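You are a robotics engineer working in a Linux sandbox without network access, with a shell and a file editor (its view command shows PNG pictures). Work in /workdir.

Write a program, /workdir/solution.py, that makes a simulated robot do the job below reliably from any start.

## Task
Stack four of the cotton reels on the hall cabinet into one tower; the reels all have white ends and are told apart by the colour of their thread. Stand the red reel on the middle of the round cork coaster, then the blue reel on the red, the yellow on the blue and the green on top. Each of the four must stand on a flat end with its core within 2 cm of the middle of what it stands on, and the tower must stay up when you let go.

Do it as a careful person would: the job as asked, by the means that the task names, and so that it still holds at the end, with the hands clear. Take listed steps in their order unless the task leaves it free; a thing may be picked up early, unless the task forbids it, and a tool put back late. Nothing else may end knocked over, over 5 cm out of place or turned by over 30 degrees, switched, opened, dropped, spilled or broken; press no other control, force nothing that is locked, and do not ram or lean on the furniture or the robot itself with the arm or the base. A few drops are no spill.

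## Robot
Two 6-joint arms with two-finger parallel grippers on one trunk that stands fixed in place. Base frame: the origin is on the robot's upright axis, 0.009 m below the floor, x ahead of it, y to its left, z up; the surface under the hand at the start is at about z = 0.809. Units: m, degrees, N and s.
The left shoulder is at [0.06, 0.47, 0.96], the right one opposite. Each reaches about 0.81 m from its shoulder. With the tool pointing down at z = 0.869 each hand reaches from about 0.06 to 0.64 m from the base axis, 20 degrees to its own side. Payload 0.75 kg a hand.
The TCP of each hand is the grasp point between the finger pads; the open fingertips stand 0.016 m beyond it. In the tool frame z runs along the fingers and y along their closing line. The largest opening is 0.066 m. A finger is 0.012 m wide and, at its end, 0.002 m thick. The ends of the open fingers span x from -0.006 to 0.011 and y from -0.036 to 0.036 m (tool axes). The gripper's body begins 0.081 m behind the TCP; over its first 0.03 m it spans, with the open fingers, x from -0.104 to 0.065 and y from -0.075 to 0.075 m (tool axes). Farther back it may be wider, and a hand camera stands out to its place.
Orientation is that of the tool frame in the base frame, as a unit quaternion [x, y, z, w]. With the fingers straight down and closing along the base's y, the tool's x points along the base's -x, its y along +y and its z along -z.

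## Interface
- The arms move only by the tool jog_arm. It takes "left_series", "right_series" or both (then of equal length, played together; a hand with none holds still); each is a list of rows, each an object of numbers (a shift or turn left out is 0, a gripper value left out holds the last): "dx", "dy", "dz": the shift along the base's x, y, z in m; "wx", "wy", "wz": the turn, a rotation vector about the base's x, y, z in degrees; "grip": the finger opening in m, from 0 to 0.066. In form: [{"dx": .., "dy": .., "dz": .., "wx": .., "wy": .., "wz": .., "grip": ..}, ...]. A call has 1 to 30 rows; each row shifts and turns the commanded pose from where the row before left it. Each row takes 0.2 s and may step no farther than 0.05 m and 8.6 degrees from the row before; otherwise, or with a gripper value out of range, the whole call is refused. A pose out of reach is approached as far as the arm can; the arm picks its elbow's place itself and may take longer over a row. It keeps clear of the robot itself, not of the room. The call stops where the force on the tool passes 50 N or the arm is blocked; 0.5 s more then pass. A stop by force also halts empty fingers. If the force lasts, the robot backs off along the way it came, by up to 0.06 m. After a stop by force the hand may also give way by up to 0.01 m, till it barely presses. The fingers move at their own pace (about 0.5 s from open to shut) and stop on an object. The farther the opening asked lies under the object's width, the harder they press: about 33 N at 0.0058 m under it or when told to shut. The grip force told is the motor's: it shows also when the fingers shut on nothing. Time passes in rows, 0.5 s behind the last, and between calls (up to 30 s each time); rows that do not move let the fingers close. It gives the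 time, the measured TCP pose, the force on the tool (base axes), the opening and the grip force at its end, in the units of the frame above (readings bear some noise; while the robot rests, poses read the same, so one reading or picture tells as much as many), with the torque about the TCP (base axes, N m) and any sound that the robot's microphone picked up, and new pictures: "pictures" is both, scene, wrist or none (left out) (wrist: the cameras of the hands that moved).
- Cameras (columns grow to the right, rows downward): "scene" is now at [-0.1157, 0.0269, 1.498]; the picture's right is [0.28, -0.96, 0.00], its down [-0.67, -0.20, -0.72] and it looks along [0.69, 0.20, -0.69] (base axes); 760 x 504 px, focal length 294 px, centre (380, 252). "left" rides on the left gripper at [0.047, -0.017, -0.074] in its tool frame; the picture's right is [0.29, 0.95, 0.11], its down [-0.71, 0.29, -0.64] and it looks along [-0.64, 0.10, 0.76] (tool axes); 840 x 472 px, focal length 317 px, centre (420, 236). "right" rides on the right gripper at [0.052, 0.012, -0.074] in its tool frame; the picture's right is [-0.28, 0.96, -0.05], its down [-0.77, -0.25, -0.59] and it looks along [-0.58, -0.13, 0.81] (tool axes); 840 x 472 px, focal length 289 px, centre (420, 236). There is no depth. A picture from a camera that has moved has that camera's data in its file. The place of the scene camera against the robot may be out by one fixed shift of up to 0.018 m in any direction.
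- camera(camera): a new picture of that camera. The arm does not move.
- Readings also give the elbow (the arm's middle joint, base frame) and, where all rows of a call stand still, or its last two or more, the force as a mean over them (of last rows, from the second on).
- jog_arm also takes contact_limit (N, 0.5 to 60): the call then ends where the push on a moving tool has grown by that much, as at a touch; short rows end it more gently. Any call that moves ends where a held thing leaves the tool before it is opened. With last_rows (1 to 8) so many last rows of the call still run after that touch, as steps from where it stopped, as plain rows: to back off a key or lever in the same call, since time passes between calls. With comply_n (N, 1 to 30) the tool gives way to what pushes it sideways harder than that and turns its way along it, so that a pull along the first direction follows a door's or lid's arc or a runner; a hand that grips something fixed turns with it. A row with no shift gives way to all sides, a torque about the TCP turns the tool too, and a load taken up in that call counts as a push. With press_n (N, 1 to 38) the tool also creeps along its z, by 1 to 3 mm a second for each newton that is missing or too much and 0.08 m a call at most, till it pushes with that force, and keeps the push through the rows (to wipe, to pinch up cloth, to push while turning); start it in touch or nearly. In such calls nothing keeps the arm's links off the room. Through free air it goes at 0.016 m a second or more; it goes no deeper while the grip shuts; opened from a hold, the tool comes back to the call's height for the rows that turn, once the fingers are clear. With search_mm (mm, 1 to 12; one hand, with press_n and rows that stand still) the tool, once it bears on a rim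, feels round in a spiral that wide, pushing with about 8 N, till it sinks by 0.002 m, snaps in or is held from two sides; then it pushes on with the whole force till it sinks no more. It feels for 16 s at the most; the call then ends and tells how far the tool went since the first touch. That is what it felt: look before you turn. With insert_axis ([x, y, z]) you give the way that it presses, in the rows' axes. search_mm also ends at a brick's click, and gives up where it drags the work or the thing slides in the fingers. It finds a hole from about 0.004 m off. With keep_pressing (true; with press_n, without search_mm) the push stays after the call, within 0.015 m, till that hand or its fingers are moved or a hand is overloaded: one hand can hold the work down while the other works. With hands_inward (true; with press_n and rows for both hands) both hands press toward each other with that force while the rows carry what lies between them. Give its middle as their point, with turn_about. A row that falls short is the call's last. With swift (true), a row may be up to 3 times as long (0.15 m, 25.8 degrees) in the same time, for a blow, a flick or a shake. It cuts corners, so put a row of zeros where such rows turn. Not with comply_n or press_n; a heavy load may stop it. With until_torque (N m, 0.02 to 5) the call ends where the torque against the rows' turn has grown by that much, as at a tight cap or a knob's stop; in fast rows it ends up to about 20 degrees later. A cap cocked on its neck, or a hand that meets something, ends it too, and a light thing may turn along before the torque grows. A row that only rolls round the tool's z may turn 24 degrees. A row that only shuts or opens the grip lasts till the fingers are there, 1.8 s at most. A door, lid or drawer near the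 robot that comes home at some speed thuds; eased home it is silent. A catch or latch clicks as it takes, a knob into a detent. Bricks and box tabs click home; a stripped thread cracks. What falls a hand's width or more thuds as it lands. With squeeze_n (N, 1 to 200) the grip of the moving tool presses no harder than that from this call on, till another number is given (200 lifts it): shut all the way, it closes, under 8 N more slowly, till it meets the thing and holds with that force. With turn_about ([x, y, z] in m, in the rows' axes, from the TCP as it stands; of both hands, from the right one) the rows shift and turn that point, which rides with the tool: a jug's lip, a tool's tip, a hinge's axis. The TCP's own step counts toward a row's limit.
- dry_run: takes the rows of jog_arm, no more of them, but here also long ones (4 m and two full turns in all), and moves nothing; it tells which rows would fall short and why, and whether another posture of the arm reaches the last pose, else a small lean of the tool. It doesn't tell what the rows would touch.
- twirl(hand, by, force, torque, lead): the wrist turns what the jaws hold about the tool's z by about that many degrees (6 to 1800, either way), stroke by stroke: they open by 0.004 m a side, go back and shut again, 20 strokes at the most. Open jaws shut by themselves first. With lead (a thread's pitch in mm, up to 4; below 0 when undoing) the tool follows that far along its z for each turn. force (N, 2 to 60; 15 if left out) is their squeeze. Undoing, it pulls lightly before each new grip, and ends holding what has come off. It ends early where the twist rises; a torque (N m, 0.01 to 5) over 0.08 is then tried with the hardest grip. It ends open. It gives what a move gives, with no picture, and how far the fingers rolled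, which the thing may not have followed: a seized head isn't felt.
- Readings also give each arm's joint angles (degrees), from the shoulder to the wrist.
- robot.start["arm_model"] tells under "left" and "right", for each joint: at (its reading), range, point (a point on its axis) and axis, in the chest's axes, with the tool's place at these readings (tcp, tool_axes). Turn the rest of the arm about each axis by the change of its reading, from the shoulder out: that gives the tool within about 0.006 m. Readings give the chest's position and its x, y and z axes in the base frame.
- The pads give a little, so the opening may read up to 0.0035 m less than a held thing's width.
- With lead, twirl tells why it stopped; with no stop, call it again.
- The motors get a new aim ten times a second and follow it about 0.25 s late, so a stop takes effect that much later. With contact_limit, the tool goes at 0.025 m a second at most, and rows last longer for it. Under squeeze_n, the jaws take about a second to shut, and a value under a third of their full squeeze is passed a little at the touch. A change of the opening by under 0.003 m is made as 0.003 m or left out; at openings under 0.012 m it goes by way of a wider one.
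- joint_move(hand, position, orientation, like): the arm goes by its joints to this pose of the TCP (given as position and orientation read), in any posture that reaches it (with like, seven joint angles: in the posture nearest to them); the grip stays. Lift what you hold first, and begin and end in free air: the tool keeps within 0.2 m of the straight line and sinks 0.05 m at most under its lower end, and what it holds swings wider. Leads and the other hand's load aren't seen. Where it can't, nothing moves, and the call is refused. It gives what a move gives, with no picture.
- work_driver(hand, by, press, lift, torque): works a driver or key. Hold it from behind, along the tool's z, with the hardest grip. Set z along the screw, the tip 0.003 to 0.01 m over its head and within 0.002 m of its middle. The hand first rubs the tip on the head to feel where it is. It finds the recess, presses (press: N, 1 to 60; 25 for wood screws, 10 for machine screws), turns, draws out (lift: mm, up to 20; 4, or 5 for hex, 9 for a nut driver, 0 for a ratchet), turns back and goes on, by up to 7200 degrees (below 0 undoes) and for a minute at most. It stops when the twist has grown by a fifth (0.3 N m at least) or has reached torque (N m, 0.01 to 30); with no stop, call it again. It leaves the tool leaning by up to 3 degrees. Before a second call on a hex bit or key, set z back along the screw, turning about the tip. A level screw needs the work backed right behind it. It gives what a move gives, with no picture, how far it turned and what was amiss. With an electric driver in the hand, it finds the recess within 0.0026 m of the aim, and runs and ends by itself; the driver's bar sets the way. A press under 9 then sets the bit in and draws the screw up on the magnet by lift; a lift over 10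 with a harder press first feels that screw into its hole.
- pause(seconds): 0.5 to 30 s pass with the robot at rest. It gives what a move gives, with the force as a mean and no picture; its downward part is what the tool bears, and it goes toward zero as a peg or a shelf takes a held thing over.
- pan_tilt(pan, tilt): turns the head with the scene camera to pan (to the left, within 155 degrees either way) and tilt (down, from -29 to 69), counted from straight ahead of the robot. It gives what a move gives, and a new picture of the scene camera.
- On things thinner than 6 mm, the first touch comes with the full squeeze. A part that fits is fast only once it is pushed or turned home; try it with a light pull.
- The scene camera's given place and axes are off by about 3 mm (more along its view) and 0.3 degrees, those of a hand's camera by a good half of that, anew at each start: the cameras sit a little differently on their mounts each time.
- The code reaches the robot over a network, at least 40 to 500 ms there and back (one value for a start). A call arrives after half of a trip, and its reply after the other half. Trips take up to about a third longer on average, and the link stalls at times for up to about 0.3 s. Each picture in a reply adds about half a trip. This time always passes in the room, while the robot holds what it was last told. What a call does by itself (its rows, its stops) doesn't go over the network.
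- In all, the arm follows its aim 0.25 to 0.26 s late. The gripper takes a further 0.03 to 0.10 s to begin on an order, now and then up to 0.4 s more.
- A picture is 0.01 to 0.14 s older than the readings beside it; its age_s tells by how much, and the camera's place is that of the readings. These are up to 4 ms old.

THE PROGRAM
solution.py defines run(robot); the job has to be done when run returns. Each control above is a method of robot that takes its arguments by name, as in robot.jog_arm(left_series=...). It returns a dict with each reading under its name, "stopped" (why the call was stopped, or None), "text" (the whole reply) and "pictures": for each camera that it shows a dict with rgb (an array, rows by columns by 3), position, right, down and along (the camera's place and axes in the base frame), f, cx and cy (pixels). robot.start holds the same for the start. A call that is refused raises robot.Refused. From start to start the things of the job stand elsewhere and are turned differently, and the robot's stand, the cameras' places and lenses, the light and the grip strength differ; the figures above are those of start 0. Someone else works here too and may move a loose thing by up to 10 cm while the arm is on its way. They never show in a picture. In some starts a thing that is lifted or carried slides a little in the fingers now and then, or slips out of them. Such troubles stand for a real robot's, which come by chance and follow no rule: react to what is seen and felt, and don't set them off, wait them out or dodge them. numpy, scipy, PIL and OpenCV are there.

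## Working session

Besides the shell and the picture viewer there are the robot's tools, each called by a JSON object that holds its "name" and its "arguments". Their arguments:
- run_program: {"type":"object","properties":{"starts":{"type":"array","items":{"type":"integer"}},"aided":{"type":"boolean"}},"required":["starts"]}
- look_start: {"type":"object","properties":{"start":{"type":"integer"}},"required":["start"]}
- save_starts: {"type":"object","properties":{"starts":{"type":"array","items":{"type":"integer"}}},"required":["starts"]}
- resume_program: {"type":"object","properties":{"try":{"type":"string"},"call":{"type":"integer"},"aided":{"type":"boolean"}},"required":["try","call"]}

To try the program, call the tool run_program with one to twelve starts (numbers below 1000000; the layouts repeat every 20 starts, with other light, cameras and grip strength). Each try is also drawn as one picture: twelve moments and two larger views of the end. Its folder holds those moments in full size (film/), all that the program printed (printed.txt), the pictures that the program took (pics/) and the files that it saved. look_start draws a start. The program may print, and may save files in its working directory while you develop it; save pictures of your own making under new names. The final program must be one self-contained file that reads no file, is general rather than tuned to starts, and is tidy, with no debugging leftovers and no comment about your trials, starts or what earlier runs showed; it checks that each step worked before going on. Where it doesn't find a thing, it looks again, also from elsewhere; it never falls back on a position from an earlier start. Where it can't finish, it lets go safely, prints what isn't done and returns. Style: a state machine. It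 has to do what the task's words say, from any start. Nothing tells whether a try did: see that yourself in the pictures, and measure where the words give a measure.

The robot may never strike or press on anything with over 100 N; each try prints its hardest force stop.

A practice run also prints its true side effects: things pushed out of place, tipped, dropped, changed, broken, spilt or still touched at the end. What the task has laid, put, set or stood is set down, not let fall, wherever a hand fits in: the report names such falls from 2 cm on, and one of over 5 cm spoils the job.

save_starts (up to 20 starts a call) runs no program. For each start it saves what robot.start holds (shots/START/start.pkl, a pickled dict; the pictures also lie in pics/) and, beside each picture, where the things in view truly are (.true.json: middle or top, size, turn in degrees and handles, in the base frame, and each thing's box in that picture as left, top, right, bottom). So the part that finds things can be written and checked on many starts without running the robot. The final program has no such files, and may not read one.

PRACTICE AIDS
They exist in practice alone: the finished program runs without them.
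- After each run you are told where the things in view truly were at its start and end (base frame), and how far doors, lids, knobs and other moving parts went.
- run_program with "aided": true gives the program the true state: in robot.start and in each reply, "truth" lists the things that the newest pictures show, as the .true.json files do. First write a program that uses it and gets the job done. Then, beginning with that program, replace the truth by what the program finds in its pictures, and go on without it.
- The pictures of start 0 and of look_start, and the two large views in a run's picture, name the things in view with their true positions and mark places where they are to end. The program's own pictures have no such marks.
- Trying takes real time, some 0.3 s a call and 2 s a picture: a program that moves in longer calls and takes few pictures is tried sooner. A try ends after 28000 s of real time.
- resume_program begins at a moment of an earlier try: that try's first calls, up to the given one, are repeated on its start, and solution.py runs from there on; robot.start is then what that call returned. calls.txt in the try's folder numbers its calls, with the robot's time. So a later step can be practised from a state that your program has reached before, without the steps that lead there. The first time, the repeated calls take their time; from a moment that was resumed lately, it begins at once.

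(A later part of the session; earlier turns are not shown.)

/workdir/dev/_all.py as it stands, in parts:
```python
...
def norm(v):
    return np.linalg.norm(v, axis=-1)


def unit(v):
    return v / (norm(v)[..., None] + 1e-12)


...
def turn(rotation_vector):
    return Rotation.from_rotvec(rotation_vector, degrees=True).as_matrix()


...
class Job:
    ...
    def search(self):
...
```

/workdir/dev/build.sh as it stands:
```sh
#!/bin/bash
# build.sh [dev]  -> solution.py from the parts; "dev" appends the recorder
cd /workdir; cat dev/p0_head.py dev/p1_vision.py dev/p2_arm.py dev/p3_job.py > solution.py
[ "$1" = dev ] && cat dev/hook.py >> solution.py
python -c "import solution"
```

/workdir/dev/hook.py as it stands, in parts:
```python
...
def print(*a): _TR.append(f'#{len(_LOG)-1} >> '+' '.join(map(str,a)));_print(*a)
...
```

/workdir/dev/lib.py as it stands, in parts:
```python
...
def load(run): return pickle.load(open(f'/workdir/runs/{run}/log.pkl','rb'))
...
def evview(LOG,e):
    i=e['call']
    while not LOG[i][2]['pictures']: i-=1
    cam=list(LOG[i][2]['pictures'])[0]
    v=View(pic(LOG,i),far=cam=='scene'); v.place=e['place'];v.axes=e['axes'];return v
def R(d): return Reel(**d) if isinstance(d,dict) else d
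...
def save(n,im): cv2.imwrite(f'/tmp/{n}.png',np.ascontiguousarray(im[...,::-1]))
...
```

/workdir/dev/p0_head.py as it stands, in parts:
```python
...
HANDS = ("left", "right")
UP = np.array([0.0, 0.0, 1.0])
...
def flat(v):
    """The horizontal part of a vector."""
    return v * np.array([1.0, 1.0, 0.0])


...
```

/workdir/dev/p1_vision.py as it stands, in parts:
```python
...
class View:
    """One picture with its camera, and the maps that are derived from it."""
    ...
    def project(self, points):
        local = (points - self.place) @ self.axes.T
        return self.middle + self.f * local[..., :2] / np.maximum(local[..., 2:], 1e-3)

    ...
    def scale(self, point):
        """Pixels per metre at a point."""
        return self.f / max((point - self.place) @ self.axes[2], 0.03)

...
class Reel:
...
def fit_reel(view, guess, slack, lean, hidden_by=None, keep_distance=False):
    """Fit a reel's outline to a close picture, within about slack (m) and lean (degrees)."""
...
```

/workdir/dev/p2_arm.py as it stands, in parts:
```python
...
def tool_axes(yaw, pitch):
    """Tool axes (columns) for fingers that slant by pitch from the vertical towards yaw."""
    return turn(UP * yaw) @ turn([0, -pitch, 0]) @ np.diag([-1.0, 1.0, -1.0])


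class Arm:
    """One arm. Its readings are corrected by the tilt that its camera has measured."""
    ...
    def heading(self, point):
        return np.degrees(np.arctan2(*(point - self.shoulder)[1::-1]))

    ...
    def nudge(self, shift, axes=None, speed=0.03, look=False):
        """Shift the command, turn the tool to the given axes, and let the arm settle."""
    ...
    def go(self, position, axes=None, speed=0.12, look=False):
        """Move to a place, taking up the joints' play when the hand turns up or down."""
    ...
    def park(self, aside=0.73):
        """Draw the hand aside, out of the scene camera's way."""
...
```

View /tmp/a.png

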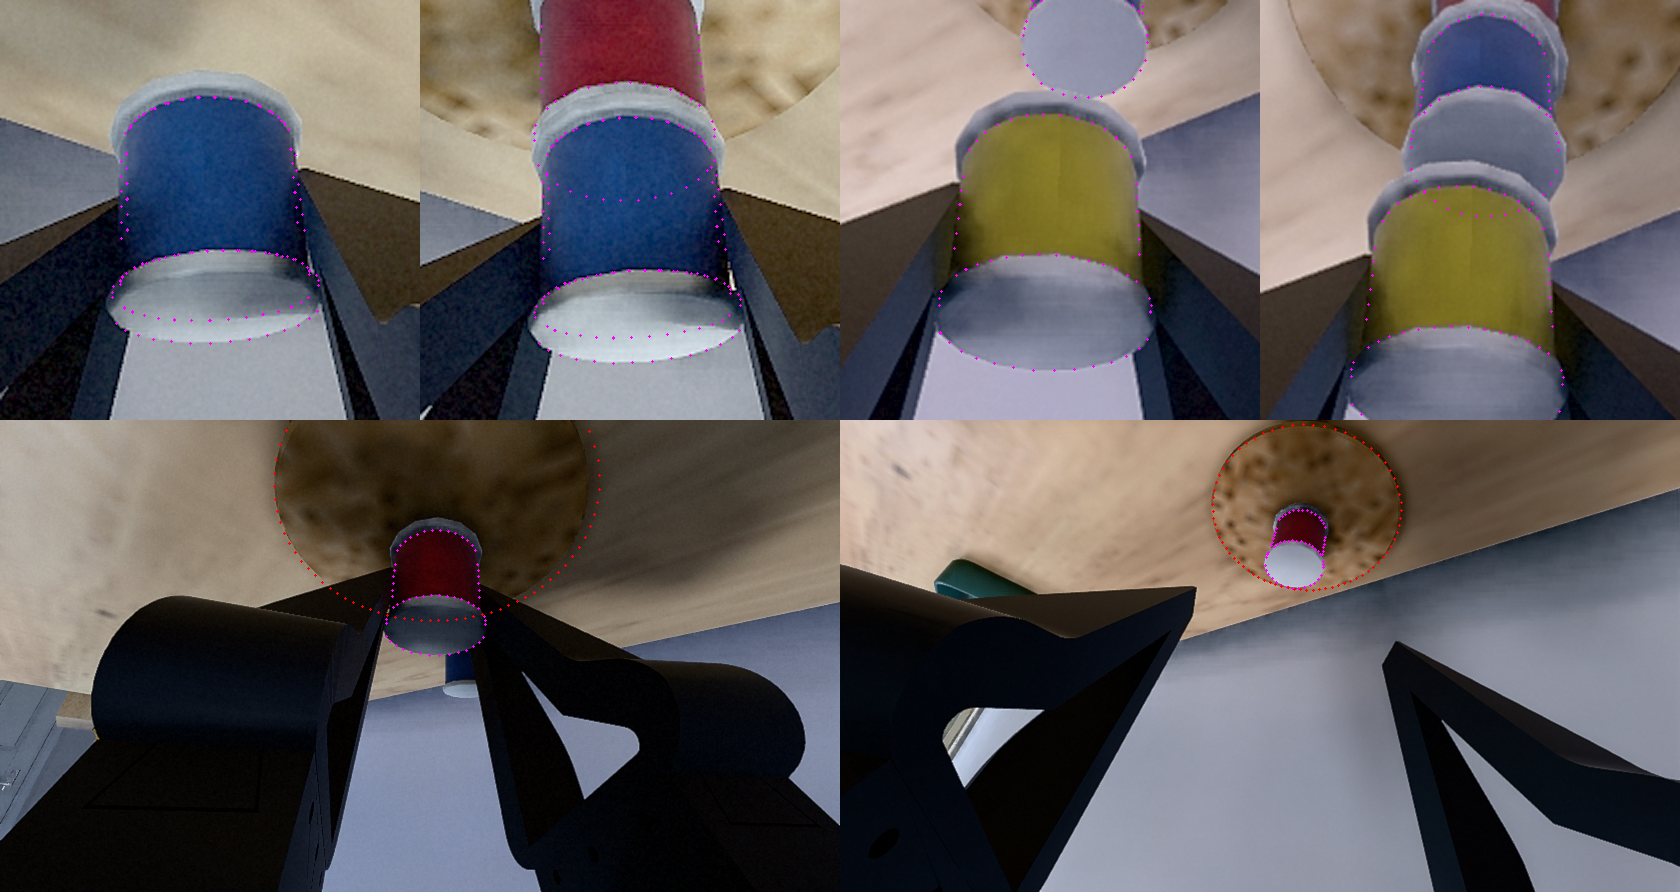

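```bash
cd /workdir && cat >> dev/lib.py <<'E'
import glob,os
def runs(pat='*'): return sorted(os.path.basename(os.path.dirname(f)) for f in glob.glob(f'/workdir/runs/{pat}/trace.txt'))
def true(LOG,c,p,name='cotton reel',within=.03):
    T=[t for t in LOG[c][2].get('truth') or [] if t['name']==name]
    if not T: return None
    t=min(T,key=lambda t:norm(np.array(t['centre'])-p))
    return t if norm(np.array(t['centre'])-p)<within else None
def side(LOG,c): return 'left' if 'left_series' in LOG[c][1] else 'right'
def tcp(LOG,c):
    s=side(LOG,c);o=LOG[c][2];return np.array(o[s+'_position']),Rotation.from_quat(o[s+'_orientation']).as_matrix()
E
cat > /tmp/a.py <<'E'
import sys;sys.path.insert(0,'/workdir/dev')
from lib import *
D=[]
for run in runs():
    LOG,EV=load(run);out=[];cur=None
    for c,(n,k,o) in enumerate(LOG):
        if n!='jog_arm': continue
        s=side(LOG,c);p,A=tcp(LOG,c)
        if .02<o[s+'_gripper_width']<.033:
            if cur is None: cur=[last];out.append(cur)
            t=true(LOG,c,p) if o['pictures'] else None
            if t: cur.append(t['centre'][2]-p[2])
        else:
            cur=None
            t=true(LOG,c,p) if o['pictures'] else None
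            if t: last=t['centre'][2]-p[2]
    print(run,' | '.join('%.0f:%.0f..%.0f'%(1e3*x[0],1e3*(min(x[1:])-x[0]),1e3*(max(x[1:])-x[0])) for x in out[:9] if len(x)>1))
    D+=[x[-1]-x[0] for x in out]
    # moved things
    prev={}
    for c,(n,k,o) in enumerate(LOG):
        for t in (o.get('truth') or []) if o['pictures'] else []:
            if t['name']!='cotton reel':
                if t['name'] in prev and norm(np.array(t['centre'])-prev[t['name']][1])>.0035: print('    moved',t['name'],prev[t['name']][0],c,np.array(t['centre'])-prev[t['name']][1])
                prev[t['name']]=(c,np.array(t['centre']))
print(np.mean(D),np.std(D))
E
python /tmp/a.py
```

```text
004_start0 -6:-1..-0 | -5:-2..-0 | -6:-1..0 | -6:-2..-0
004_start1 -9:-1..1 | -10:-0..1 | -10:3..3
007_start1 -9:-1..0 | -8:-1..0 | -10:1..3 | -9:-1..-0
007_start2 -8:-1..-0 | -8:0..1 | -9:-0..1 | -9:0..1
007_start3 -16:-1..1 | -16:-2..0 | -11:-5..-0 | -16:-0..1
007_start4 -7:-1..-0 | -6:-1..-0 | -7:-1..0 | -10:0..3
007_start5 -5:2..4 | -5:-0..1 | -9:-0..2 | -6:-1..1
    moved coaster 24 28 [-0.005  0.003  0.   ]
007_start6 -9:1..1 | -10:-1..-0 | -8:-1..-0 | -7:0..1
008_start10 -9:-3..-0 | -8:-2..-0 | -9:-2..-0 | -8:-1..-0 | -9:-3..-1 | -8:-3..-1 | -8:-3..-2 | -9:-2..-0 | -8:-2..-1
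008_start11 -7:-4..-0 | -9:-3..1 | -11:-1..1 | -8:0..2
008_start12 -5:-1..-0 | -6:-1..0 | -8:-5..0 | -10:-1..0
    moved coaster 29 33 [ 0.006 -0.012  0.   ]
008_start13 -13:-1..-0 | -16:0..3 | -13:-1..-0 | -12:-2..0 | -11:-1..0
008_start14 -11:-2..-0 | -10:-2..-0 | -10:-3..-1 | -9:-4..-3
008_start15 -11:-1..2 | -10:-0..1 | -9:-1..1 | -7:-1..-0 | -9:-2..1 | -12:0..3 | -13:-1..1 | -17:-0..5
008_start16 -14:-2..-1 | -9:-2..1 | -13:-1..0 | -13:-0..0 | -13:-0..1
008_start17 -11:-2..-0 | -14:0..1 | -9:-1..0 | -11:-1..-0 | -8:-1..0
    moved coaster 25 29 [-0.003 -0.004  0.   ]
008_start18 -9:-1..-0 | -11:-1..-0 | -9:-1..-1 | -10:-1..0
008_start7 -10:0..1 | -9:-1..1 | -9:-1..0 | -10:1..1
008_start8 -11:-1..1 | -11:-0..1 | -9:-4..0 | -9:-2..-0
008_start9 -7:-1..0 | -8:-1..0 | -8:1..2
-0.0005702970297029746 0.0014800016426573463
```

```bash
cd /workdir && cat > dev/moves.py <<'E'
import sys;sys.path.insert(0,'/workdir/dev')
from lib import *
for a in sys.argv[1:]:
    run,c0,c1=a.split(':');LOG,EV=load(run);print(run);p0=tcp(LOG,int(c0))[0]
    for c in range(int(c0),int(c1)+1):
        n,k,o=LOG[c]
        if n!='jog_arm': continue
        s=side(LOG,c);rows=k[s+'_series'];d=[sum(r.get(q,0) for r in rows) for q in('dx','dy','dz')]
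        f=lambda v:' '.join('%6.1f'%x for x in v)
        print(c,'cmd',f(1e3*np.array(d)),'| pos',f(1e3*(tcp(LOG,c)[0]-p0)),'| F',f(o[s+'_ft_force']),'w',o[s+'_gripper_width'])
E
python dev/moves.py 008_start12:18:33 008_start9:69:81 004_start0:83:91
```

```text
008_start12
18 cmd    0.0    0.0   21.6 | pos    0.0    0.0    0.0 | F    0.5   -0.5  -10.4 w 0.0257
19 cmd  115.9  161.6  -22.0 | pos  117.1  163.2  -10.9 | F  -13.3  -19.2   -0.3 w 0.0257
20 cmd   -1.2   -1.6  -12.0 | pos  115.2  162.9  -22.2 | F  -10.4  -12.5    1.6 w 0.0257
21 cmd   19.3   13.9  -27.0 | pos  133.6  177.4  -50.5 | F  -15.8  -19.3    0.5 w 0.0257
22 cmd    1.6   -1.3  -11.3 | pos  136.6  177.7  -56.5 | F    1.9    4.1    6.0 w 0.0257
23 cmd   -1.6   -1.5   -8.0 | pos  135.1  176.4  -64.7 | F    1.5    4.1    4.8 w 0.0257
24 cmd   -0.4    0.6   -3.1 | pos  134.8  175.6  -67.9 | F    2.0    3.6    5.7 w 0.0257
25 cmd    0.0    0.0   -1.0 | pos  134.8  175.9  -69.0 | F    1.1    4.0    5.7 w 0.0257
26 cmd    0.0    0.0   -2.0 | pos  134.9  175.9  -70.7 | F    3.0    3.7    6.8 w 0.0257
27 cmd    0.0    0.0   -2.0 | pos  135.2  176.3  -70.7 | F    0.7    2.6    7.1 w 0.0257
28 cmd    0.0    0.0   -2.0 | pos  135.5  176.7  -70.8 | F   -3.8   -4.9    9.2 w 0.0257
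29 cmd    0.0    0.0    0.0 | pos  135.6  176.8  -70.8 | F   -3.6   -5.3    8.5 w 0.0257
30 cmd    0.0    0.0    0.0 | pos  134.8  175.9  -75.3 | F    0.1   -0.4    5.9 w 0.0378
31 cmd    0.0    0.0    0.0 | pos  135.7  175.9  -74.8 | F    2.2    3.0    6.3 w 0.0655
32 cmd    0.0    0.0   56.1 | pos  132.2  170.4  -52.7 | F    0.5    0.5   -9.6 w 0.0655
33 cmd  -22.6  -25.0   49.1 | pos  115.5  148.9    4.2 | F   14.4   19.6   -3.6 w 0.0655
008_start9
69 cmd   22.4  -12.1  -29.9 | pos    0.0    0.0    0.0 | F  -13.9   14.1   -1.0 w 0.0257
70 cmd    9.7   -3.1  -14.9 | pos    7.5   -2.1  -15.8 | F  -13.3   13.0    1.0 w 0.0257
71 cmd    1.8   -0.7   -6.5 | pos   10.9   -3.3  -19.5 | F  -13.0   12.0    2.7 w 0.0257
72 cmd   -0.8    0.1   -4.1 | pos   12.2   -4.9  -19.4 | F   -4.3    6.3    5.3 w 0.0257
73 cmd   -2.0    1.7   -3.1 | pos   13.1   -5.9  -19.8 | F   10.5  -10.6   12.5 w 0.0257
74 cmd   -2.6    2.0   -1.8 | pos   12.4   -5.3  -19.9 | F   12.7  -13.2   11.2 w 0.0257
75 cmd   -2.4    1.6   -2.2 | pos   11.4   -4.7  -20.0 | F   13.9  -13.3   12.6 w 0.0257
76 cmd   -1.9    1.5   -2.5 | pos   10.6   -4.2  -20.0 | F   14.0  -14.0   13.8 w 0.0257
77 cmd   -1.5    1.1   -3.0 | pos    9.8   -3.6  -19.9 | F   13.7  -13.5   14.9 w 0.0257
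78 cmd   -1.1    0.6   -3.8 | pos    9.4   -3.2  -19.8 | F   14.1  -13.2   16.2 w 0.0257
79 cmd   -0.8    0.4   -4.0 | pos    9.6   -3.5  -20.2 | F   12.5  -12.6   18.2 w 0.0257
80 cmd    0.0    0.0   66.1 | pos   -1.8    7.4   -5.5 | F   -0.9    0.1   -9.0 w 0.0257
81 cmd   10.7  -10.5  -23.6 | pos   10.2   -6.6   -0.6 | F   -1.7    1.3    5.1 w 0.0257
004_start0
83 cmd    1.7   -0.5   -4.0 | pos    0.0    0.0    0.0 | F  -10.3   12.8    0.2 w 0.0255
84 cmd    0.7    1.2   -0.9 | pos    1.0    0.0   -0.4 | F   -7.4    7.3    2.8 w 0.0255
85 cmd    0.0    0.0   -3.5 | pos    1.4   -0.9   -2.3 | F   -6.4    6.8    3.0 w 0.0255
86 cmd    0.0    0.0   -2.0 | pos    2.0   -1.4   -3.6 | F   -6.5    5.8    4.1 w 0.0255
87 cmd    0.0    0.0   -2.0 | pos    2.4   -2.2   -4.0 | F   -2.7    2.4    5.3 w 0.0255
88 cmd    0.0    0.0    0.0 | pos    2.4   -2.2   -4.0 | F   -2.8    2.3    4.9 w 0.0255
89 cmd    0.0    0.0    0.0 | pos    2.3   -2.4   -4.0 | F    1.9   -1.5   -0.8 w 0.0385
90 cmd    0.0    0.0    0.0 | pos    2.4   -2.3   -4.0 | F    1.7   -1.0   -0.7 w 0.0655
91 cmd    0.0    0.0   59.7 | pos    1.5   -0.5   30.9 | F   -1.2   -0.8   -9.2 w 0.0655
```

```bash
cd /workdir && cat > dev/play.py <<'E'
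import sys;sys.path.insert(0,'/workdir/dev')
from lib import *
JJ=[0,1,3,4,5,6]
def fk(m,q):
    Rm,t=np.eye(3),np.zeros(3);ax=[];pt=[]
    for i,a in zip(JJ,q):
        w=Rm@unit(np.array(m['axis'][i]));p=Rm@np.array(m['point'][i])+t;ax.append(w);pt.append(p)
        r=turn(w*(a-m['at'][i]));Rm=r@Rm;t=r@(t-p)+p
    P=Rm@np.array(m['tcp'])+t
    return P,Rm@np.array(m['tool_axes']).T,np.vstack([np.cross(ax,P-np.array(pt)).T,np.array(ax).T])
def series(run,s):
    LOG,EV=load(run);st=LOG[0][2];m=st['arm_model'][s];ch=np.array(st['chest position'])
    P=np.array(st[s+'_position']);A=Rotation.from_quat(st[s+'_orientation']).as_matrix();q0=np.array(st[s+'_joint angles'])[JJ];out=[]
    def ik(P,A,q):
        for _ in range(5):
            p,a,J=fk(m,q);q=q+np.degrees(np.linalg.solve(J,np.r_[P-ch-p,Rotation.from_matrix(A@a.T).as_rotvec()]))
        return q
    q0=ik(P,A,q0);c0=q0
    for c,(n,k,o) in enumerate(LOG):
        if s+'_series' not in k: continue
        for r in k[s+'_series']:
            P=P+[r.get(x,0) for x in('dx','dy','dz')];A=turn([r.get(x,0) for x in('wx','wy','wz')])@A
        if o['stopped']: break
        q=ik(*tcp(LOG,c),np.array(o[s+'_joint angles'])[JJ]);qc=ik(P,A,q)
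        tau=fk(m,q)[2].T@np.r_[o[s+'_ft_force'],o[s+'_ft_torque']]
        out.append((c,qc-c0,q-q0,qc-q,tau));q0,c0=q,qc
    return out
if __name__=='__main__':
    f=lambda v:' '.join('%5.2f'%x for x in v)
    for c,dc,dq,e,tau in series('008_start12','right'):
        if 17<=c<=33: print(c,'dq',' '.join('%6.2f'%x for x in dq),'| lag',f(e),'| tau',f(tau))
    for run,s in (('008_start12','right'),('008_start12','left'),('008_start15','left'),('008_start11','right'),('007_start3','left'),('007_start6','right'),('008_start13','left')):
        S=series(run,s);dq=np.array([x[2] for x in S]);e=np.array([x[3] for x in S])
        print(run,s,' | '.join('%.2f±%.2f %.2f±%.2f'%(np.mean(e[dq[:,j]>.3,j]),np.std(e[dq[:,j]>.3,j]),np.mean(e[dq[:,j]<-.3,j]),np.std(e[dq[:,j]<-.3,j])) for j in range(6)))
E
python dev/play.py
```

```text
17 dq  -0.03  -8.02  -3.34  -9.84  12.92  10.66 | lag  0.80 -1.05 -0.46 -2.60 -1.06  2.95 | tau -0.35  4.39  2.80 -0.17  0.18  0.05
18 dq   0.05  -2.31  -1.82  -1.36   4.05   1.62 | lag  0.75 -1.25 -0.30 -2.32 -0.99  2.57 | tau -0.34  3.86  2.93 -0.20  0.32  0.01
19 dq   4.25  33.01 -49.95 -15.03  11.34  29.27 | lag  0.42  0.84 -1.59 -1.61  0.92  1.58 | tau -0.47  1.55  6.03  0.09  3.74  0.05
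20 dq  -0.03   1.36  -0.73   0.76   0.91  -0.30 | lag  0.18  0.64 -1.04 -1.13  0.33  1.00 | tau  0.62  0.29  3.75  0.13  2.61 -0.06
21 dq  -0.73   7.07  -7.61   0.65   0.44  -1.21 | lag  0.16  0.41 -0.78 -1.54 -0.05  1.29 | tau  0.67  2.12  6.20  0.17  3.96 -0.05
22 dq  -0.21   0.72  -0.05  -0.01  -1.06  -0.11 | lag  0.16  0.56 -0.14 -1.52 -0.46  1.28 | tau  0.59 -3.87 -2.97  0.00 -0.84 -0.03
23 dq  -0.02   0.27   1.12   0.18  -1.34  -0.16 | lag  0.22  0.48 -0.01 -1.86 -0.56  1.68 | tau  0.79 -3.16 -2.54  0.12 -0.76 -0.00
24 dq  -0.02   0.09   0.48  -0.02  -0.57   0.01 | lag  0.32  0.72 -0.51 -1.92 -0.30  1.81 | tau  0.37 -3.64 -2.76  0.09 -0.73  0.01
25 dq   0.02   0.15  -0.07  -0.02  -0.08   0.03 | lag  0.30  0.66 -0.41 -1.92 -0.34  1.80 | tau  0.96 -3.65 -2.73  0.18 -0.73  0.01
26 dq  -0.01   0.16   0.03  -0.01  -0.20   0.00 | lag  0.31  0.68 -0.38 -1.93 -0.38  1.82 | tau -0.13 -4.51 -3.43 -0.05 -1.00  0.02
27 dq  -0.01  -0.04   0.17  -0.00  -0.40  -0.04 | lag  0.31  0.90 -0.49 -1.96 -0.22  1.90 | tau  0.64 -4.37 -2.86  0.11 -0.61 -0.00
28 dq   0.02   0.07  -0.07  -0.09  -0.09   0.07 | lag  0.29  1.01 -0.36 -1.89 -0.37  1.86 | tau -0.01 -4.46 -1.08  0.02  0.81  0.04
29 dq  -0.00   0.03  -0.06   0.00   0.03  -0.01 | lag  0.30  0.98 -0.30 -1.89 -0.40  1.86 | tau -0.23 -3.99 -0.76 -0.04  0.91  0.01
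30 dq   0.03   0.08   0.80  -0.16  -0.98   0.17 | lag  0.27  0.90 -1.10 -1.74  0.58  1.70 | tau -0.25 -3.20 -1.60  0.02  0.01  0.07
31 dq  -0.04   0.02  -0.11  -0.14  -0.00   0.31 | lag  0.30  0.88 -0.98 -1.60  0.58  1.39 | tau  0.02 -4.13 -3.02  0.01 -0.85  0.03
32 dq   0.04  -1.23  -3.15   0.11   7.90  -0.25 | lag  0.26 -2.29 -0.68 -1.10 -0.09  0.77 | tau -0.06  5.55  2.92 -0.01  0.25 -0.01
33 dq   0.05 -10.57   8.55   0.08   1.09  -0.02 | lag  0.59 -2.23  0.25 -1.34 -0.12  1.17 | tau  0.28  0.25 -5.50 -0.06 -4.54 -0.02
008_start12 right 0.78±0.19 0.33±0.20 | 0.85±0.32 -1.53±0.65 | 0.02±0.73 -0.89±0.53 | -2.11±0.98 -1.81±0.46 | -0.23±0.77 -0.65±0.83 | 1.82±0.77 2.10±1.35
008_start12 left 0.22±0.12 -0.07±0.15 | 0.78±0.45 -1.50±0.64 | 0.32±0.43 -0.78±0.36 | -0.73±0.87 -0.69±0.70 | 0.06±0.29 -0.25±0.42 | 0.67±0.59 0.69±1.05
008_start15 left 0.81±0.28 0.40±0.31 | 0.43±0.31 -1.83±0.49 | -0.13±0.66 -1.19±0.48 | -1.88±1.38 -1.43±1.18 | 0.23±0.53 -0.04±0.64 | 1.67±1.08 2.12±1.34
008_start11 right 0.33±0.21 -0.04±0.27 | 0.52±0.58 -1.87±0.79 | -0.09±0.52 -1.06±0.84 | -1.02±0.71 -0.78±0.82 | 0.41±0.63 0.17±0.42 | 0.67±0.78 0.81±0.99
007_start3 left 0.72±0.21 0.31±0.27 | 0.87±0.31 -1.45±0.47 | -0.21±0.52 -1.33±0.26 | -2.67±1.64 -1.84±1.37 | 0.19±0.35 -0.09±0.36 | 1.98±1.51 3.14±2.04
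007_start6 right 0.66±0.14 0.27±0.10 | 0.69±0.22 -1.65±0.47 | 0.09±0.64 -0.97±0.47 | -1.36±0.51 -1.34±0.42 | 0.17±0.55 -0.24±0.75 | 1.29±0.55 1.32±0.54
008_start13 left 0.81±0.20 0.52±0.20 | 0.71±0.26 -1.62±0.30 | 0.09±0.51 -1.12±0.43 | -2.52±1.30 -2.18±0.82 | 0.01±0.34 -0.32±0.45 | 2.34±1.06 2.84±1.49
```

```bash
cd /workdir && cat > /tmp/a.py <<'E'
import sys;sys.path.insert(0,'/workdir/dev')
from lib import *
rows=[]
for run in runs():
    if run.endswith('t10'): continue
    LOG,EV=load(run);P={s:np.array(LOG[0][2][s+'_position']) for s in HANDS}
    for c,(n,k,o) in enumerate(LOG):
        if n!='jog_arm': continue
        s=side(LOG,c)
        for r in k[s+'_series']: P[s]=P[s]+[r.get(x,0) for x in('dx','dy','dz')]
        if abs(k[s+'_series'][0].get('grip',0)-.038)<1e-6:
            a,b,d=tcp(LOG,c-1)[0],tcp(LOG,c+1)[0],tcp(LOG,c+2)[0]
            rows.append((1e3*(P[s][2]-a[2]),LOG[c-1][2][s+'_ft_force'][2],1e3*(b-a)[2],1e3*norm(flat(b-a)),1e3*(d-b)[2],1e3*norm(flat(d-b))))
rows=np.array(rows);np.set_printoptions(precision=1)
print('lead Fz drop side | rise side');print(rows[np.argsort(rows[:,2])][:10]);print(np.percentile(rows,[0,10,50,90,100],axis=0))
E
python /tmp/a.py
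cat dev/p0_head.py dev/p1_vision.py dev/p2_arm.py > solution.py; cat >> solution.py <<'E'
def run(robot):
    arms=[Arm(robot,s) for s in HANDS]
    for a in arms: a.park()
    f=lambda v:'('+' '.join('%.1f'%(1e3*x) for x in v)+')'
    for a in arms:
        p=np.array([.44,.04,.87]);ax=tool_axes(a.heading(p),25);out=unit(flat(p-a.shoulder));tan=np.cross(UP,out)
        def rel(p0): d=a.position-p0;return f([d@out,d@tan,d[2]])
        def swing(dz):
            r=a.position-a.shoulder;w=-tan*dz/norm(flat(r))
            a.run([dict(zip(("dx","dy","dz","wx","wy","wz"),np.r_[np.cross(w,r),np.degrees(w)].tolist())),{'dx':0.}])
        for mode in ('plain','swing'):
            a.go(p+.09*UP,ax);a.go(p+.02*UP,ax,speed=.05);a.nudge(-.01*UP);p0=a.position.copy();o=[]
            a.run([{'dx':0.}]*10);o.append('wait'+rel(p0))
            for i in range(7):
                if mode=='swing' and i<3: swing(.008)
                else: a.nudge(.008*UP)
                o.append(rel(p0))
            print(a.side,mode,'up',*o);p0=a.position.copy();o=[]
            a.run([{'dx':0.}]*10);o.append('wait'+rel(p0))
            for i in range(7):
                if mode=='swing' and i<3: swing(-.008)
                else: a.nudge(-.008*UP)
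                o.append(rel(p0))
            print(a.side,mode,'down',*o)
        for name,d in (('out',out),('in',-out),('tan',tan),('-tan',-tan),('down',-UP)):
            p0=a.position.copy();o=[]
            for i in range(5 if name!='down' else 8): a.nudge(.0015*d);o.append(rel(p0))
            print(a.side,name,*o)
        a.park()
E
```

```text
lead Fz drop side | rise side
[[-11.1  14.5  -6.4   3.9  38.2   7.1]
 [ -6.2   8.4  -5.9   2.8  25.8   0.6]
 [ -9.9   7.8  -4.7   1.3  26.3   5.7]
 [ -3.6   6.9  -4.2   1.1  31.8   3. ]
 [ -2.8   6.5  -4.1   0.2  25.5   5.2]
 [ -8.1   8.5  -4.    0.9  22.1   6.5]
 [ -3.8  12.4  -3.9   2.3  35.2   1.1]
 [ -5.7   7.9  -3.3   1.4  29.3   4.7]
 [ -4.    7.3  -3.2   1.1  26.1   1.3]
 [ -6.6   6.4  -3.1   0.8  29.2   2.7]]
[[-11.1   1.3  -6.4   0.   15.4   0.6]
 [ -6.8   3.8  -3.2   0.1  23.2   1.3]
 [ -3.6   6.2  -0.7   0.6  28.    3.5]
 [ -0.    8.2   0.1   1.4  34.9   6.1]
 [  2.6  14.5   0.7   3.9  38.2   7.2]]
```

{"name": "run_program", "arguments": {"starts": [12], "aided": true}}

```text
start 12: the program ran to its end; ended at 238 s after 138 calls; force stops 0; side effects: none; picture: runs/009_start12/film.png
truly, at the start (base frame, m): cotton reel middle [0.311, -0.142, 0.811], turned -164.0 degrees; coaster middle [0.443, 0.036, 0.799], turned -61.0 degrees; cotton reel middle [0.453, -0.093, 0.811], turned 5.0 degrees; cotton reel middle [0.338, 0.166, 0.811], turned -99.0 degrees; cotton reel middle [0.442, 0.24, 0.811], turned 24.0 degrees; cotton reel middle [0.35, 0.257, 0.811], turned 87.0 degrees; meter key middle [0.427, 0.372, 0.805], turned 159.0 degrees; key bowl middle [0.436, -0.244, 0.811], turned 65.0 degrees; ale can middle [0.522, 0.429, 0.854], turned -66.0 degrees; top hall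 cabinet drawer middle [0.36, 0.036, 0.632], slid to 0.0 (shut 0.0, open 0.208)
truly, at the end (base frame, m): cotton reel middle [0.311, -0.142, 0.811], turned -164.0 degrees; coaster middle [0.443, 0.036, 0.799], turned -61.0 degrees; cotton reel middle [0.453, -0.093, 0.811], turned 5.0 degrees; cotton reel middle [0.338, 0.166, 0.811], turned -99.0 degrees; cotton reel middle [0.442, 0.24, 0.811], turned 24.0 degrees; cotton reel middle [0.35, 0.257, 0.811], turned 87.0 degrees; meter key middle [0.427, 0.372, 0.805], turned 159.0 degrees; ale can middle [0.522, 0.429, 0.854], turned -66.0 degrees; key bowl middle [0.436, -0.244, 0.811], turned 65.0 degrees
truly, parts that move: top hall cabinet drawer slides from 0 (shut) to 208 (open) mm: 0 at the start, 0 to 0 on the way, 0 at the end
left plain up wait(0.0 0.0 0.0) (-2.2 -0.2 -1.1) (-4.7 -0.1 -0.6) (-5.4 -0.3 1.0) (-5.8 -0.5 3.8) (-4.8 -1.1 12.9) (-4.7 -0.9 19.0) (-3.9 -0.8 26.9)
left plain down wait(0.0 0.0 0.1) (2.1 -0.2 1.0) (1.6 0.0 -3.1) (1.9 -0.2 -6.3) (2.5 -0.1 -9.0) (3.4 -0.1 -10.8) (3.3 -0.1 -19.9) (3.1 -0.1 -26.4)
left swing up wait(0.0 0.0 0.0) (-0.8 0.0 -0.9) (-0.5 0.0 -0.8) (-0.5 0.0 -0.7) (-2.6 0.1 1.9) (-1.3 -0.1 9.2) (-1.7 0.5 18.5) (-1.0 0.7 26.6)
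left swing down wait(0.0 0.0 0.0) (0.4 0.0 0.2) (1.0 0.8 -0.9) (1.0 0.8 -0.9) (1.2 0.6 -5.5) (1.2 0.6 -11.5) (1.9 0.5 -20.1) (1.5 0.4 -27.5)
left out (-0.2 0.3 -1.3) (0.1 0.1 -3.7) (1.4 0.2 -4.0) (2.7 0.2 -4.7) (4.7 0.2 -5.1)
left in (0.0 0.0 0.0) (-1.5 -0.0 -1.6) (-3.2 -0.3 -4.5) (-4.2 -0.4 -5.9) (-6.3 -0.2 -8.8)
left tan (-0.1 0.5 -0.1) (-0.7 1.5 -0.9) (-0.9 3.1 -0.9) (-0.9 4.4 -1.0) (-1.0 5.8 -1.1)
left -tan (-0.3 -0.0 -0.5) (-0.2 -0.9 -0.2) (-0.2 -1.6 -0.2) (-0.3 -3.6 -0.2) (-0.1 -5.2 -0.2)
left down (0.3 0.0 0.0) (0.6 0.0 0.1) (-0.5 0.2 -2.1) (-0.4 -0.2 -2.5) (0.4 -0.5 -2.1) (1.0 -0.7 -2.0) (1.2 -0.6 -1.8) (0.9 -0.4 -2.8)
right plain up wait(0.0 0.0 0.0) (-1.9 -0.2 -0.7) (-2.2 -0.1 3.6) (-3.2 -0.1 5.6) (-4.1 -0.0 8.8) (-3.0 -0.1 15.1) (-3.0 -0.3 20.9) (-2.4 -0.1 28.4)
right plain down wait(0.0 0.0 0.0) (1.9 0.0 0.4) (0.9 0.0 -7.6) (0.8 0.2 -13.4) (0.7 -0.1 -16.7) (0.2 0.0 -22.1) (1.7 0.0 -23.6) (2.4 0.4 -27.3)
right swing up wait(0.0 0.0 0.0) (-0.1 0.0 -0.1) (-0.9 -0.2 -0.7) (-0.4 0.3 3.3) (1.3 0.3 10.8) (1.0 0.4 18.4) (1.8 0.4 26.3) (2.2 0.4 34.5)
right swing down wait(0.0 0.0 0.1) (-0.0 0.2 0.1) (0.0 0.0 0.1) (-0.0 -0.1 0.1) (-0.2 -0.4 -5.0) (0.9 -0.4 -7.1) (-0.0 -0.1 -14.0) (0.8 -0.3 -20.2)
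right out (-0.7 -0.0 -5.2) (1.5 -0.0 -5.4) (2.5 -0.1 -4.9) (3.4 -0.1 -5.1) (5.8 -0.1 -5.1)
right in (-0.1 -0.1 0.0) (-2.2 -0.0 -3.7) (-4.3 0.1 -7.5) (-5.3 0.2 -9.9) (-8.4 0.1 -15.8)
right tan (-0.2 0.1 -0.4) (-0.3 2.1 -0.3) (-0.9 3.8 -1.4) (-0.9 4.8 -1.6) (-0.9 5.9 -1.6)
right -tan (0.0 0.0 0.0) (0.1 0.1 0.0) (0.1 -2.5 -0.1) (-0.0 -3.1 -0.3) (0.1 -4.5 0.2)
right down (-0.0 -0.1 0.0) (0.5 -0.3 0.2) (-0.0 -0.3 -1.2) (-0.2 -0.5 -2.4) (0.0 -0.7 -2.2) (0.4 -0.6 -2.2) (0.8 -0.6 -2.4) (1.1 -0.7 -2.3)
```

```bash
cd /workdir && dev/build.sh; cat > dev/slides.py <<'E'
import sys,re;sys.path.insert(0,'/workdir/dev')
from lib import *
for run in runs(sys.argv[1] if len(sys.argv)>1 else '*'):
    prev=None;col=''
    for l in open(f'/workdir/runs/{run}/trace.txt'):
        if ' sight: ' in l: col=l.split()[3]
        m=re.search(r'see_(held|standing): tool \[(.*?)\]',l)
        if m:
            p=np.array(m[2].split(),float)
            if m[1]=='held' and norm((p-prev)[[0,2]])>2.8: print(run,col,prev,l.strip()[:130])
            prev=p
E
python dev/slides.py
```

```text
004_start1 blue [3.  0.1 8.9] #40 see_held: tool [0.5 3.1 20.5] s0.60 lean 16.0 w 0.0257 lead 28 err [9.9 -6.6 -8.9] tilt 2
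007_start2 blue [ 5.3 -0.1  6.7] #40 see_held: tool [4.4 0.1 10.0] s0.67 lean 6.5 w 0.0254 lead 28 err [6.7 -1.4 -3.9] tilt 2
007_start2 blue [4.7 0.2 9.1] #44 see_held: tool [5.2 0.6 6.3] s0.63 lean 4.0 w 0.0254 lead -3 err [5.4 -3.4 -1.4] tilt 5
007_start4 green [3.8 0.9 8.2] #93 see_held: tool [5.6 0.4 6.0] s0.48 lean 2.0 w 0.0258 lead 1 err [-1.2 -2.1 0.2] tilt 0
007_start4 green [5.7 0.3 5.9] #100 see_held: tool [4.0 0.7 8.3] s0.60 lean 0.1 w 0.0258 lead -3 err [0.1 -3.4 -1.6] tilt 1
007_start4 green [4.  0.7 8.3] #102 see_held: tool [5.7 0.2 5.9] s0.47 lean 1.7 w 0.0258 lead 20 err [-1.3 -1.9 0.0] tilt 1
007_start5 green [ 5.  -0.9  8.1] #103 see_held: tool [7.0 -1.7 6.0] s0.43 lean 1.4 w 0.0257 lead -2 err [1.4 5.7 -2.2] tilt 1
008_start10 red [ 4.3 -0.9  8.5] #253 see_held: tool [8.0 0.6 8.5] s0.83 lean 3.8 w 0.0253 lead 22 err [-0.0 -6.2 -0.3] tilt 3
008_start10 red [ 2.5 -0.1  8.4] #396 see_held: tool [5.7 0.4 8.8] s0.79 lean 3.3 w 0.0256 lead 23 err [0.1 -6.6 0.1] tilt 2
008_start10 red [ 3.1 -0.1  7.4] #909 see_held: tool [6.2 0.3 7.2] s0.82 lean 3.5 w 0.0256 lead 24 err [0.1 -6.6 -0.1] tilt 3
008_start10 red [ 2.5 -0.6  8.3] #1092 see_held: tool [5.7 0.6 8.1] s0.81 lean 3.6 w 0.0256 lead 24 err [-0.1 -6.3 0.5] tilt 3
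008_start13 red [2.  0.2 7.8] #11 see_held: tool [4.8 2.8 8.0] s0.81 lean 4.1 w 0.0257 lead 27 err [4.7 -2.4 4.3] tilt 2
008_start16 red [4.8 0.4 7. ] #12 see_held: tool [7.7 1.1 7.0] s0.85 lean 3.0 w 0.0255 lead 28 err [1.6 -1.4 4.3] tilt 3
008_start16 blue [ 4.5 -0.2  7.7] #43 see_held: tool [2.5 -1.5 14.5] s0.66 lean 5.1 w 0.026 lead 12 err [-3.1 10.4 -2.9] tilt 2
008_start17 blue [4.8 0.9 8.8] #43 see_held: tool [2.8 -0.7 17.2] s0.66 lean 3.8 w 0.0259 lead -1 err [3.5 -1.2 -3.3] tilt 4
008_start17 blue [ 2.8 -0.7 17.2] #44 see_held: tool [4.0 -0.2 13.3] s0.64 lean 3.2 w 0.0259 lead -4 err [3.1 -3.4 -0.5] tilt 8
008_start17 blue [ 4.  -0.2 13.3] #45 see_held: tool [4.9 0.5 8.5] s0.59 lean 6.2 w 0.0259 lead -5 err [0.4 -6.5 3.3] tilt 8
008_start17 green [4.  0.3 7.3] #126 see_held: tool [3.9 3.1 13.9] s0.68 lean 9.2 w 0.0255 lead 12 err [8.5 1.6 -6.6] tilt 2
008_start17 green [ 3.9  3.1 13.9] #129 see_held: tool [6.4 2.4 6.6] s0.62 lean 6.7 w 0.0255 lead 1 err [5.4 3.8 -0.6] tilt 7
008_start8 yellow [4.5 1.1 7.2] #71 see_held: tool [6.4 1.3 9.3] s0.66 lean 3.1 w 0.0255 lead -8 err [5.0 2.0 2.1] tilt 5
008_start9 blue [4.7 0.  7.6] #40 see_held: tool [4.0 -1.2 14.1] s0.62 lean 8.8 w 0.026 lead 24 err [1.1 4.0 -5.2] tilt 2
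008_start9 blue [ 4.5 -1.6 11.3] #50 see_held: tool [4.0 -1.4 14.8] s0.65 lean 3.0 w 0.026 lead 1 err [1.1 5.7 -5.1] tilt 5
```

```bash
cd /workdir && cp dev/p1_vision.py dev/p1_old.txt && cat > dev/mkset.py <<'E'
import sys;sys.path.insert(0,'/workdir/dev')
from lib import *
S=[]
for run in runs('00[478]*'):
    LOG,EV=load(run);ref=None;done=set();err=None
    for e in EV:
        c=e['call']
        if c>150 or e['by']=='search_reel': continue
        base=lambda:dict(run=run,c=c,pic=list(LOG[c][2]['pictures'].values())[0],place=e['place'],axes=e['axes'])
        if e['by']=='see_standing':
            r=R(e['r']);t=true(LOG,c,r.centre)
            ref=(r.colour,(r.centre-e['place'])@e['axes'].T,UP@e['axes'].T,r.axis@e['axes'].T)
        elif e['by']=='see_held' and c not in done:
            done.add(c);v=evview(LOG,e)
            g=Reel(ref[0],e['place']+ref[1]@e['axes'],unit(ref[2]+ref[3])@e['axes'])
            g.centre=g.centre+tcp(LOG,c)[1][:,0]*.0015
            h=fit_reel(v,g,.003,1,keep_distance=True);t=true(LOG,c,h.centre)
            err=(c,h,h.centre-t['centre']) if t else None
            S.append(dict(base(),kind='held',ref=vars(h)))
        elif e['by'] in('see_rest','carry') and err and err[0]==c:
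            if e['fn']=='find_coaster':
                t=true(LOG,c,e['a'][0],'coaster');p=t and np.array(t['centre'])+err[2]+.003*UP
                if t: S.append(dict(base(),kind='coaster',ref=p,held=vars(err[1])))
            else:
                g=R(e['a'][0]);t=true(LOG,c,g.centre,within=.018)
                if t: S.append(dict(base(),kind='support',ref=vars(Reel(g.colour,t['centre']+err[2],UP)),held=vars(err[1])))
        elif e['by']=='see_rest':
            h=R(e['a'][2] if e['fn']=='find_coaster' else e['a'][3]);t=true(LOG,c,h.centre)
            if not t or c in done: continue
            d=h.centre-t['centre']
            if e['fn']=='find_coaster':
                u=true(LOG,c,e['a'][0],'coaster')
                if u: S.append(dict(base(),kind='coaster_check',ref=u['centre']+d+.003*UP,held=vars(h)))
            else:
                u=true(LOG,c,t['centre']-.03*UP,within=.015)
                if u: S.append(dict(base(),kind='support_check',ref=vars(Reel(e['a'][0]['colour'],u['centre']+d,UP)),held=vars(h)))
pickle.dump(S,open('/workdir/dev/set.pkl','wb'))
from collections import Counter;print(Counter(s['kind'] for s in S))
E
time python dev/mkset.py
cat >> dev/lib.py <<'E'
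def sview(s):
    p=dict(s['pic']);p['rgb']=cv2.imdecode(p['rgb'],1);v=View(p);v.place,v.axes=s['place'],s['axes'];return v
def dataset(*kinds): return [s for s in pickle.load(open('/workdir/dev/set.pkl','rb')) if s['kind'] in kinds]
E
cat > /tmp/a.py <<'E'
import sys;sys.path.insert(0,'/workdir/dev')
from lib import *
S=dataset('support','support_check');rng=np.random.default_rng(1);ims=[]
for i in rng.choice(len(S),24,replace=False):
    s=S[i];v=sview(s);r=R(s['ref']);m=v.project(r.centre+.012*UP);h=int(v.scale(r.centre)*.036)
    im=cv2.getRectSubPix(v.rgb,(2*h,2*h),tuple(map(float,m)));ims.append(cv2.resize((255*(im/255)**.7).astype(np.uint8),(200,200)))
save('a',np.vstack([np.hstack(ims[i:i+8]) for i in (0,8,16)]))
E
python /tmp/a.py
```

```text
Counter({'held': 624, 'support': 353, 'coaster': 182, 'support_check': 53, 'coaster_check': 22})
real	1m54.207s
user	1m50.840s
sys	0m1.807s
```

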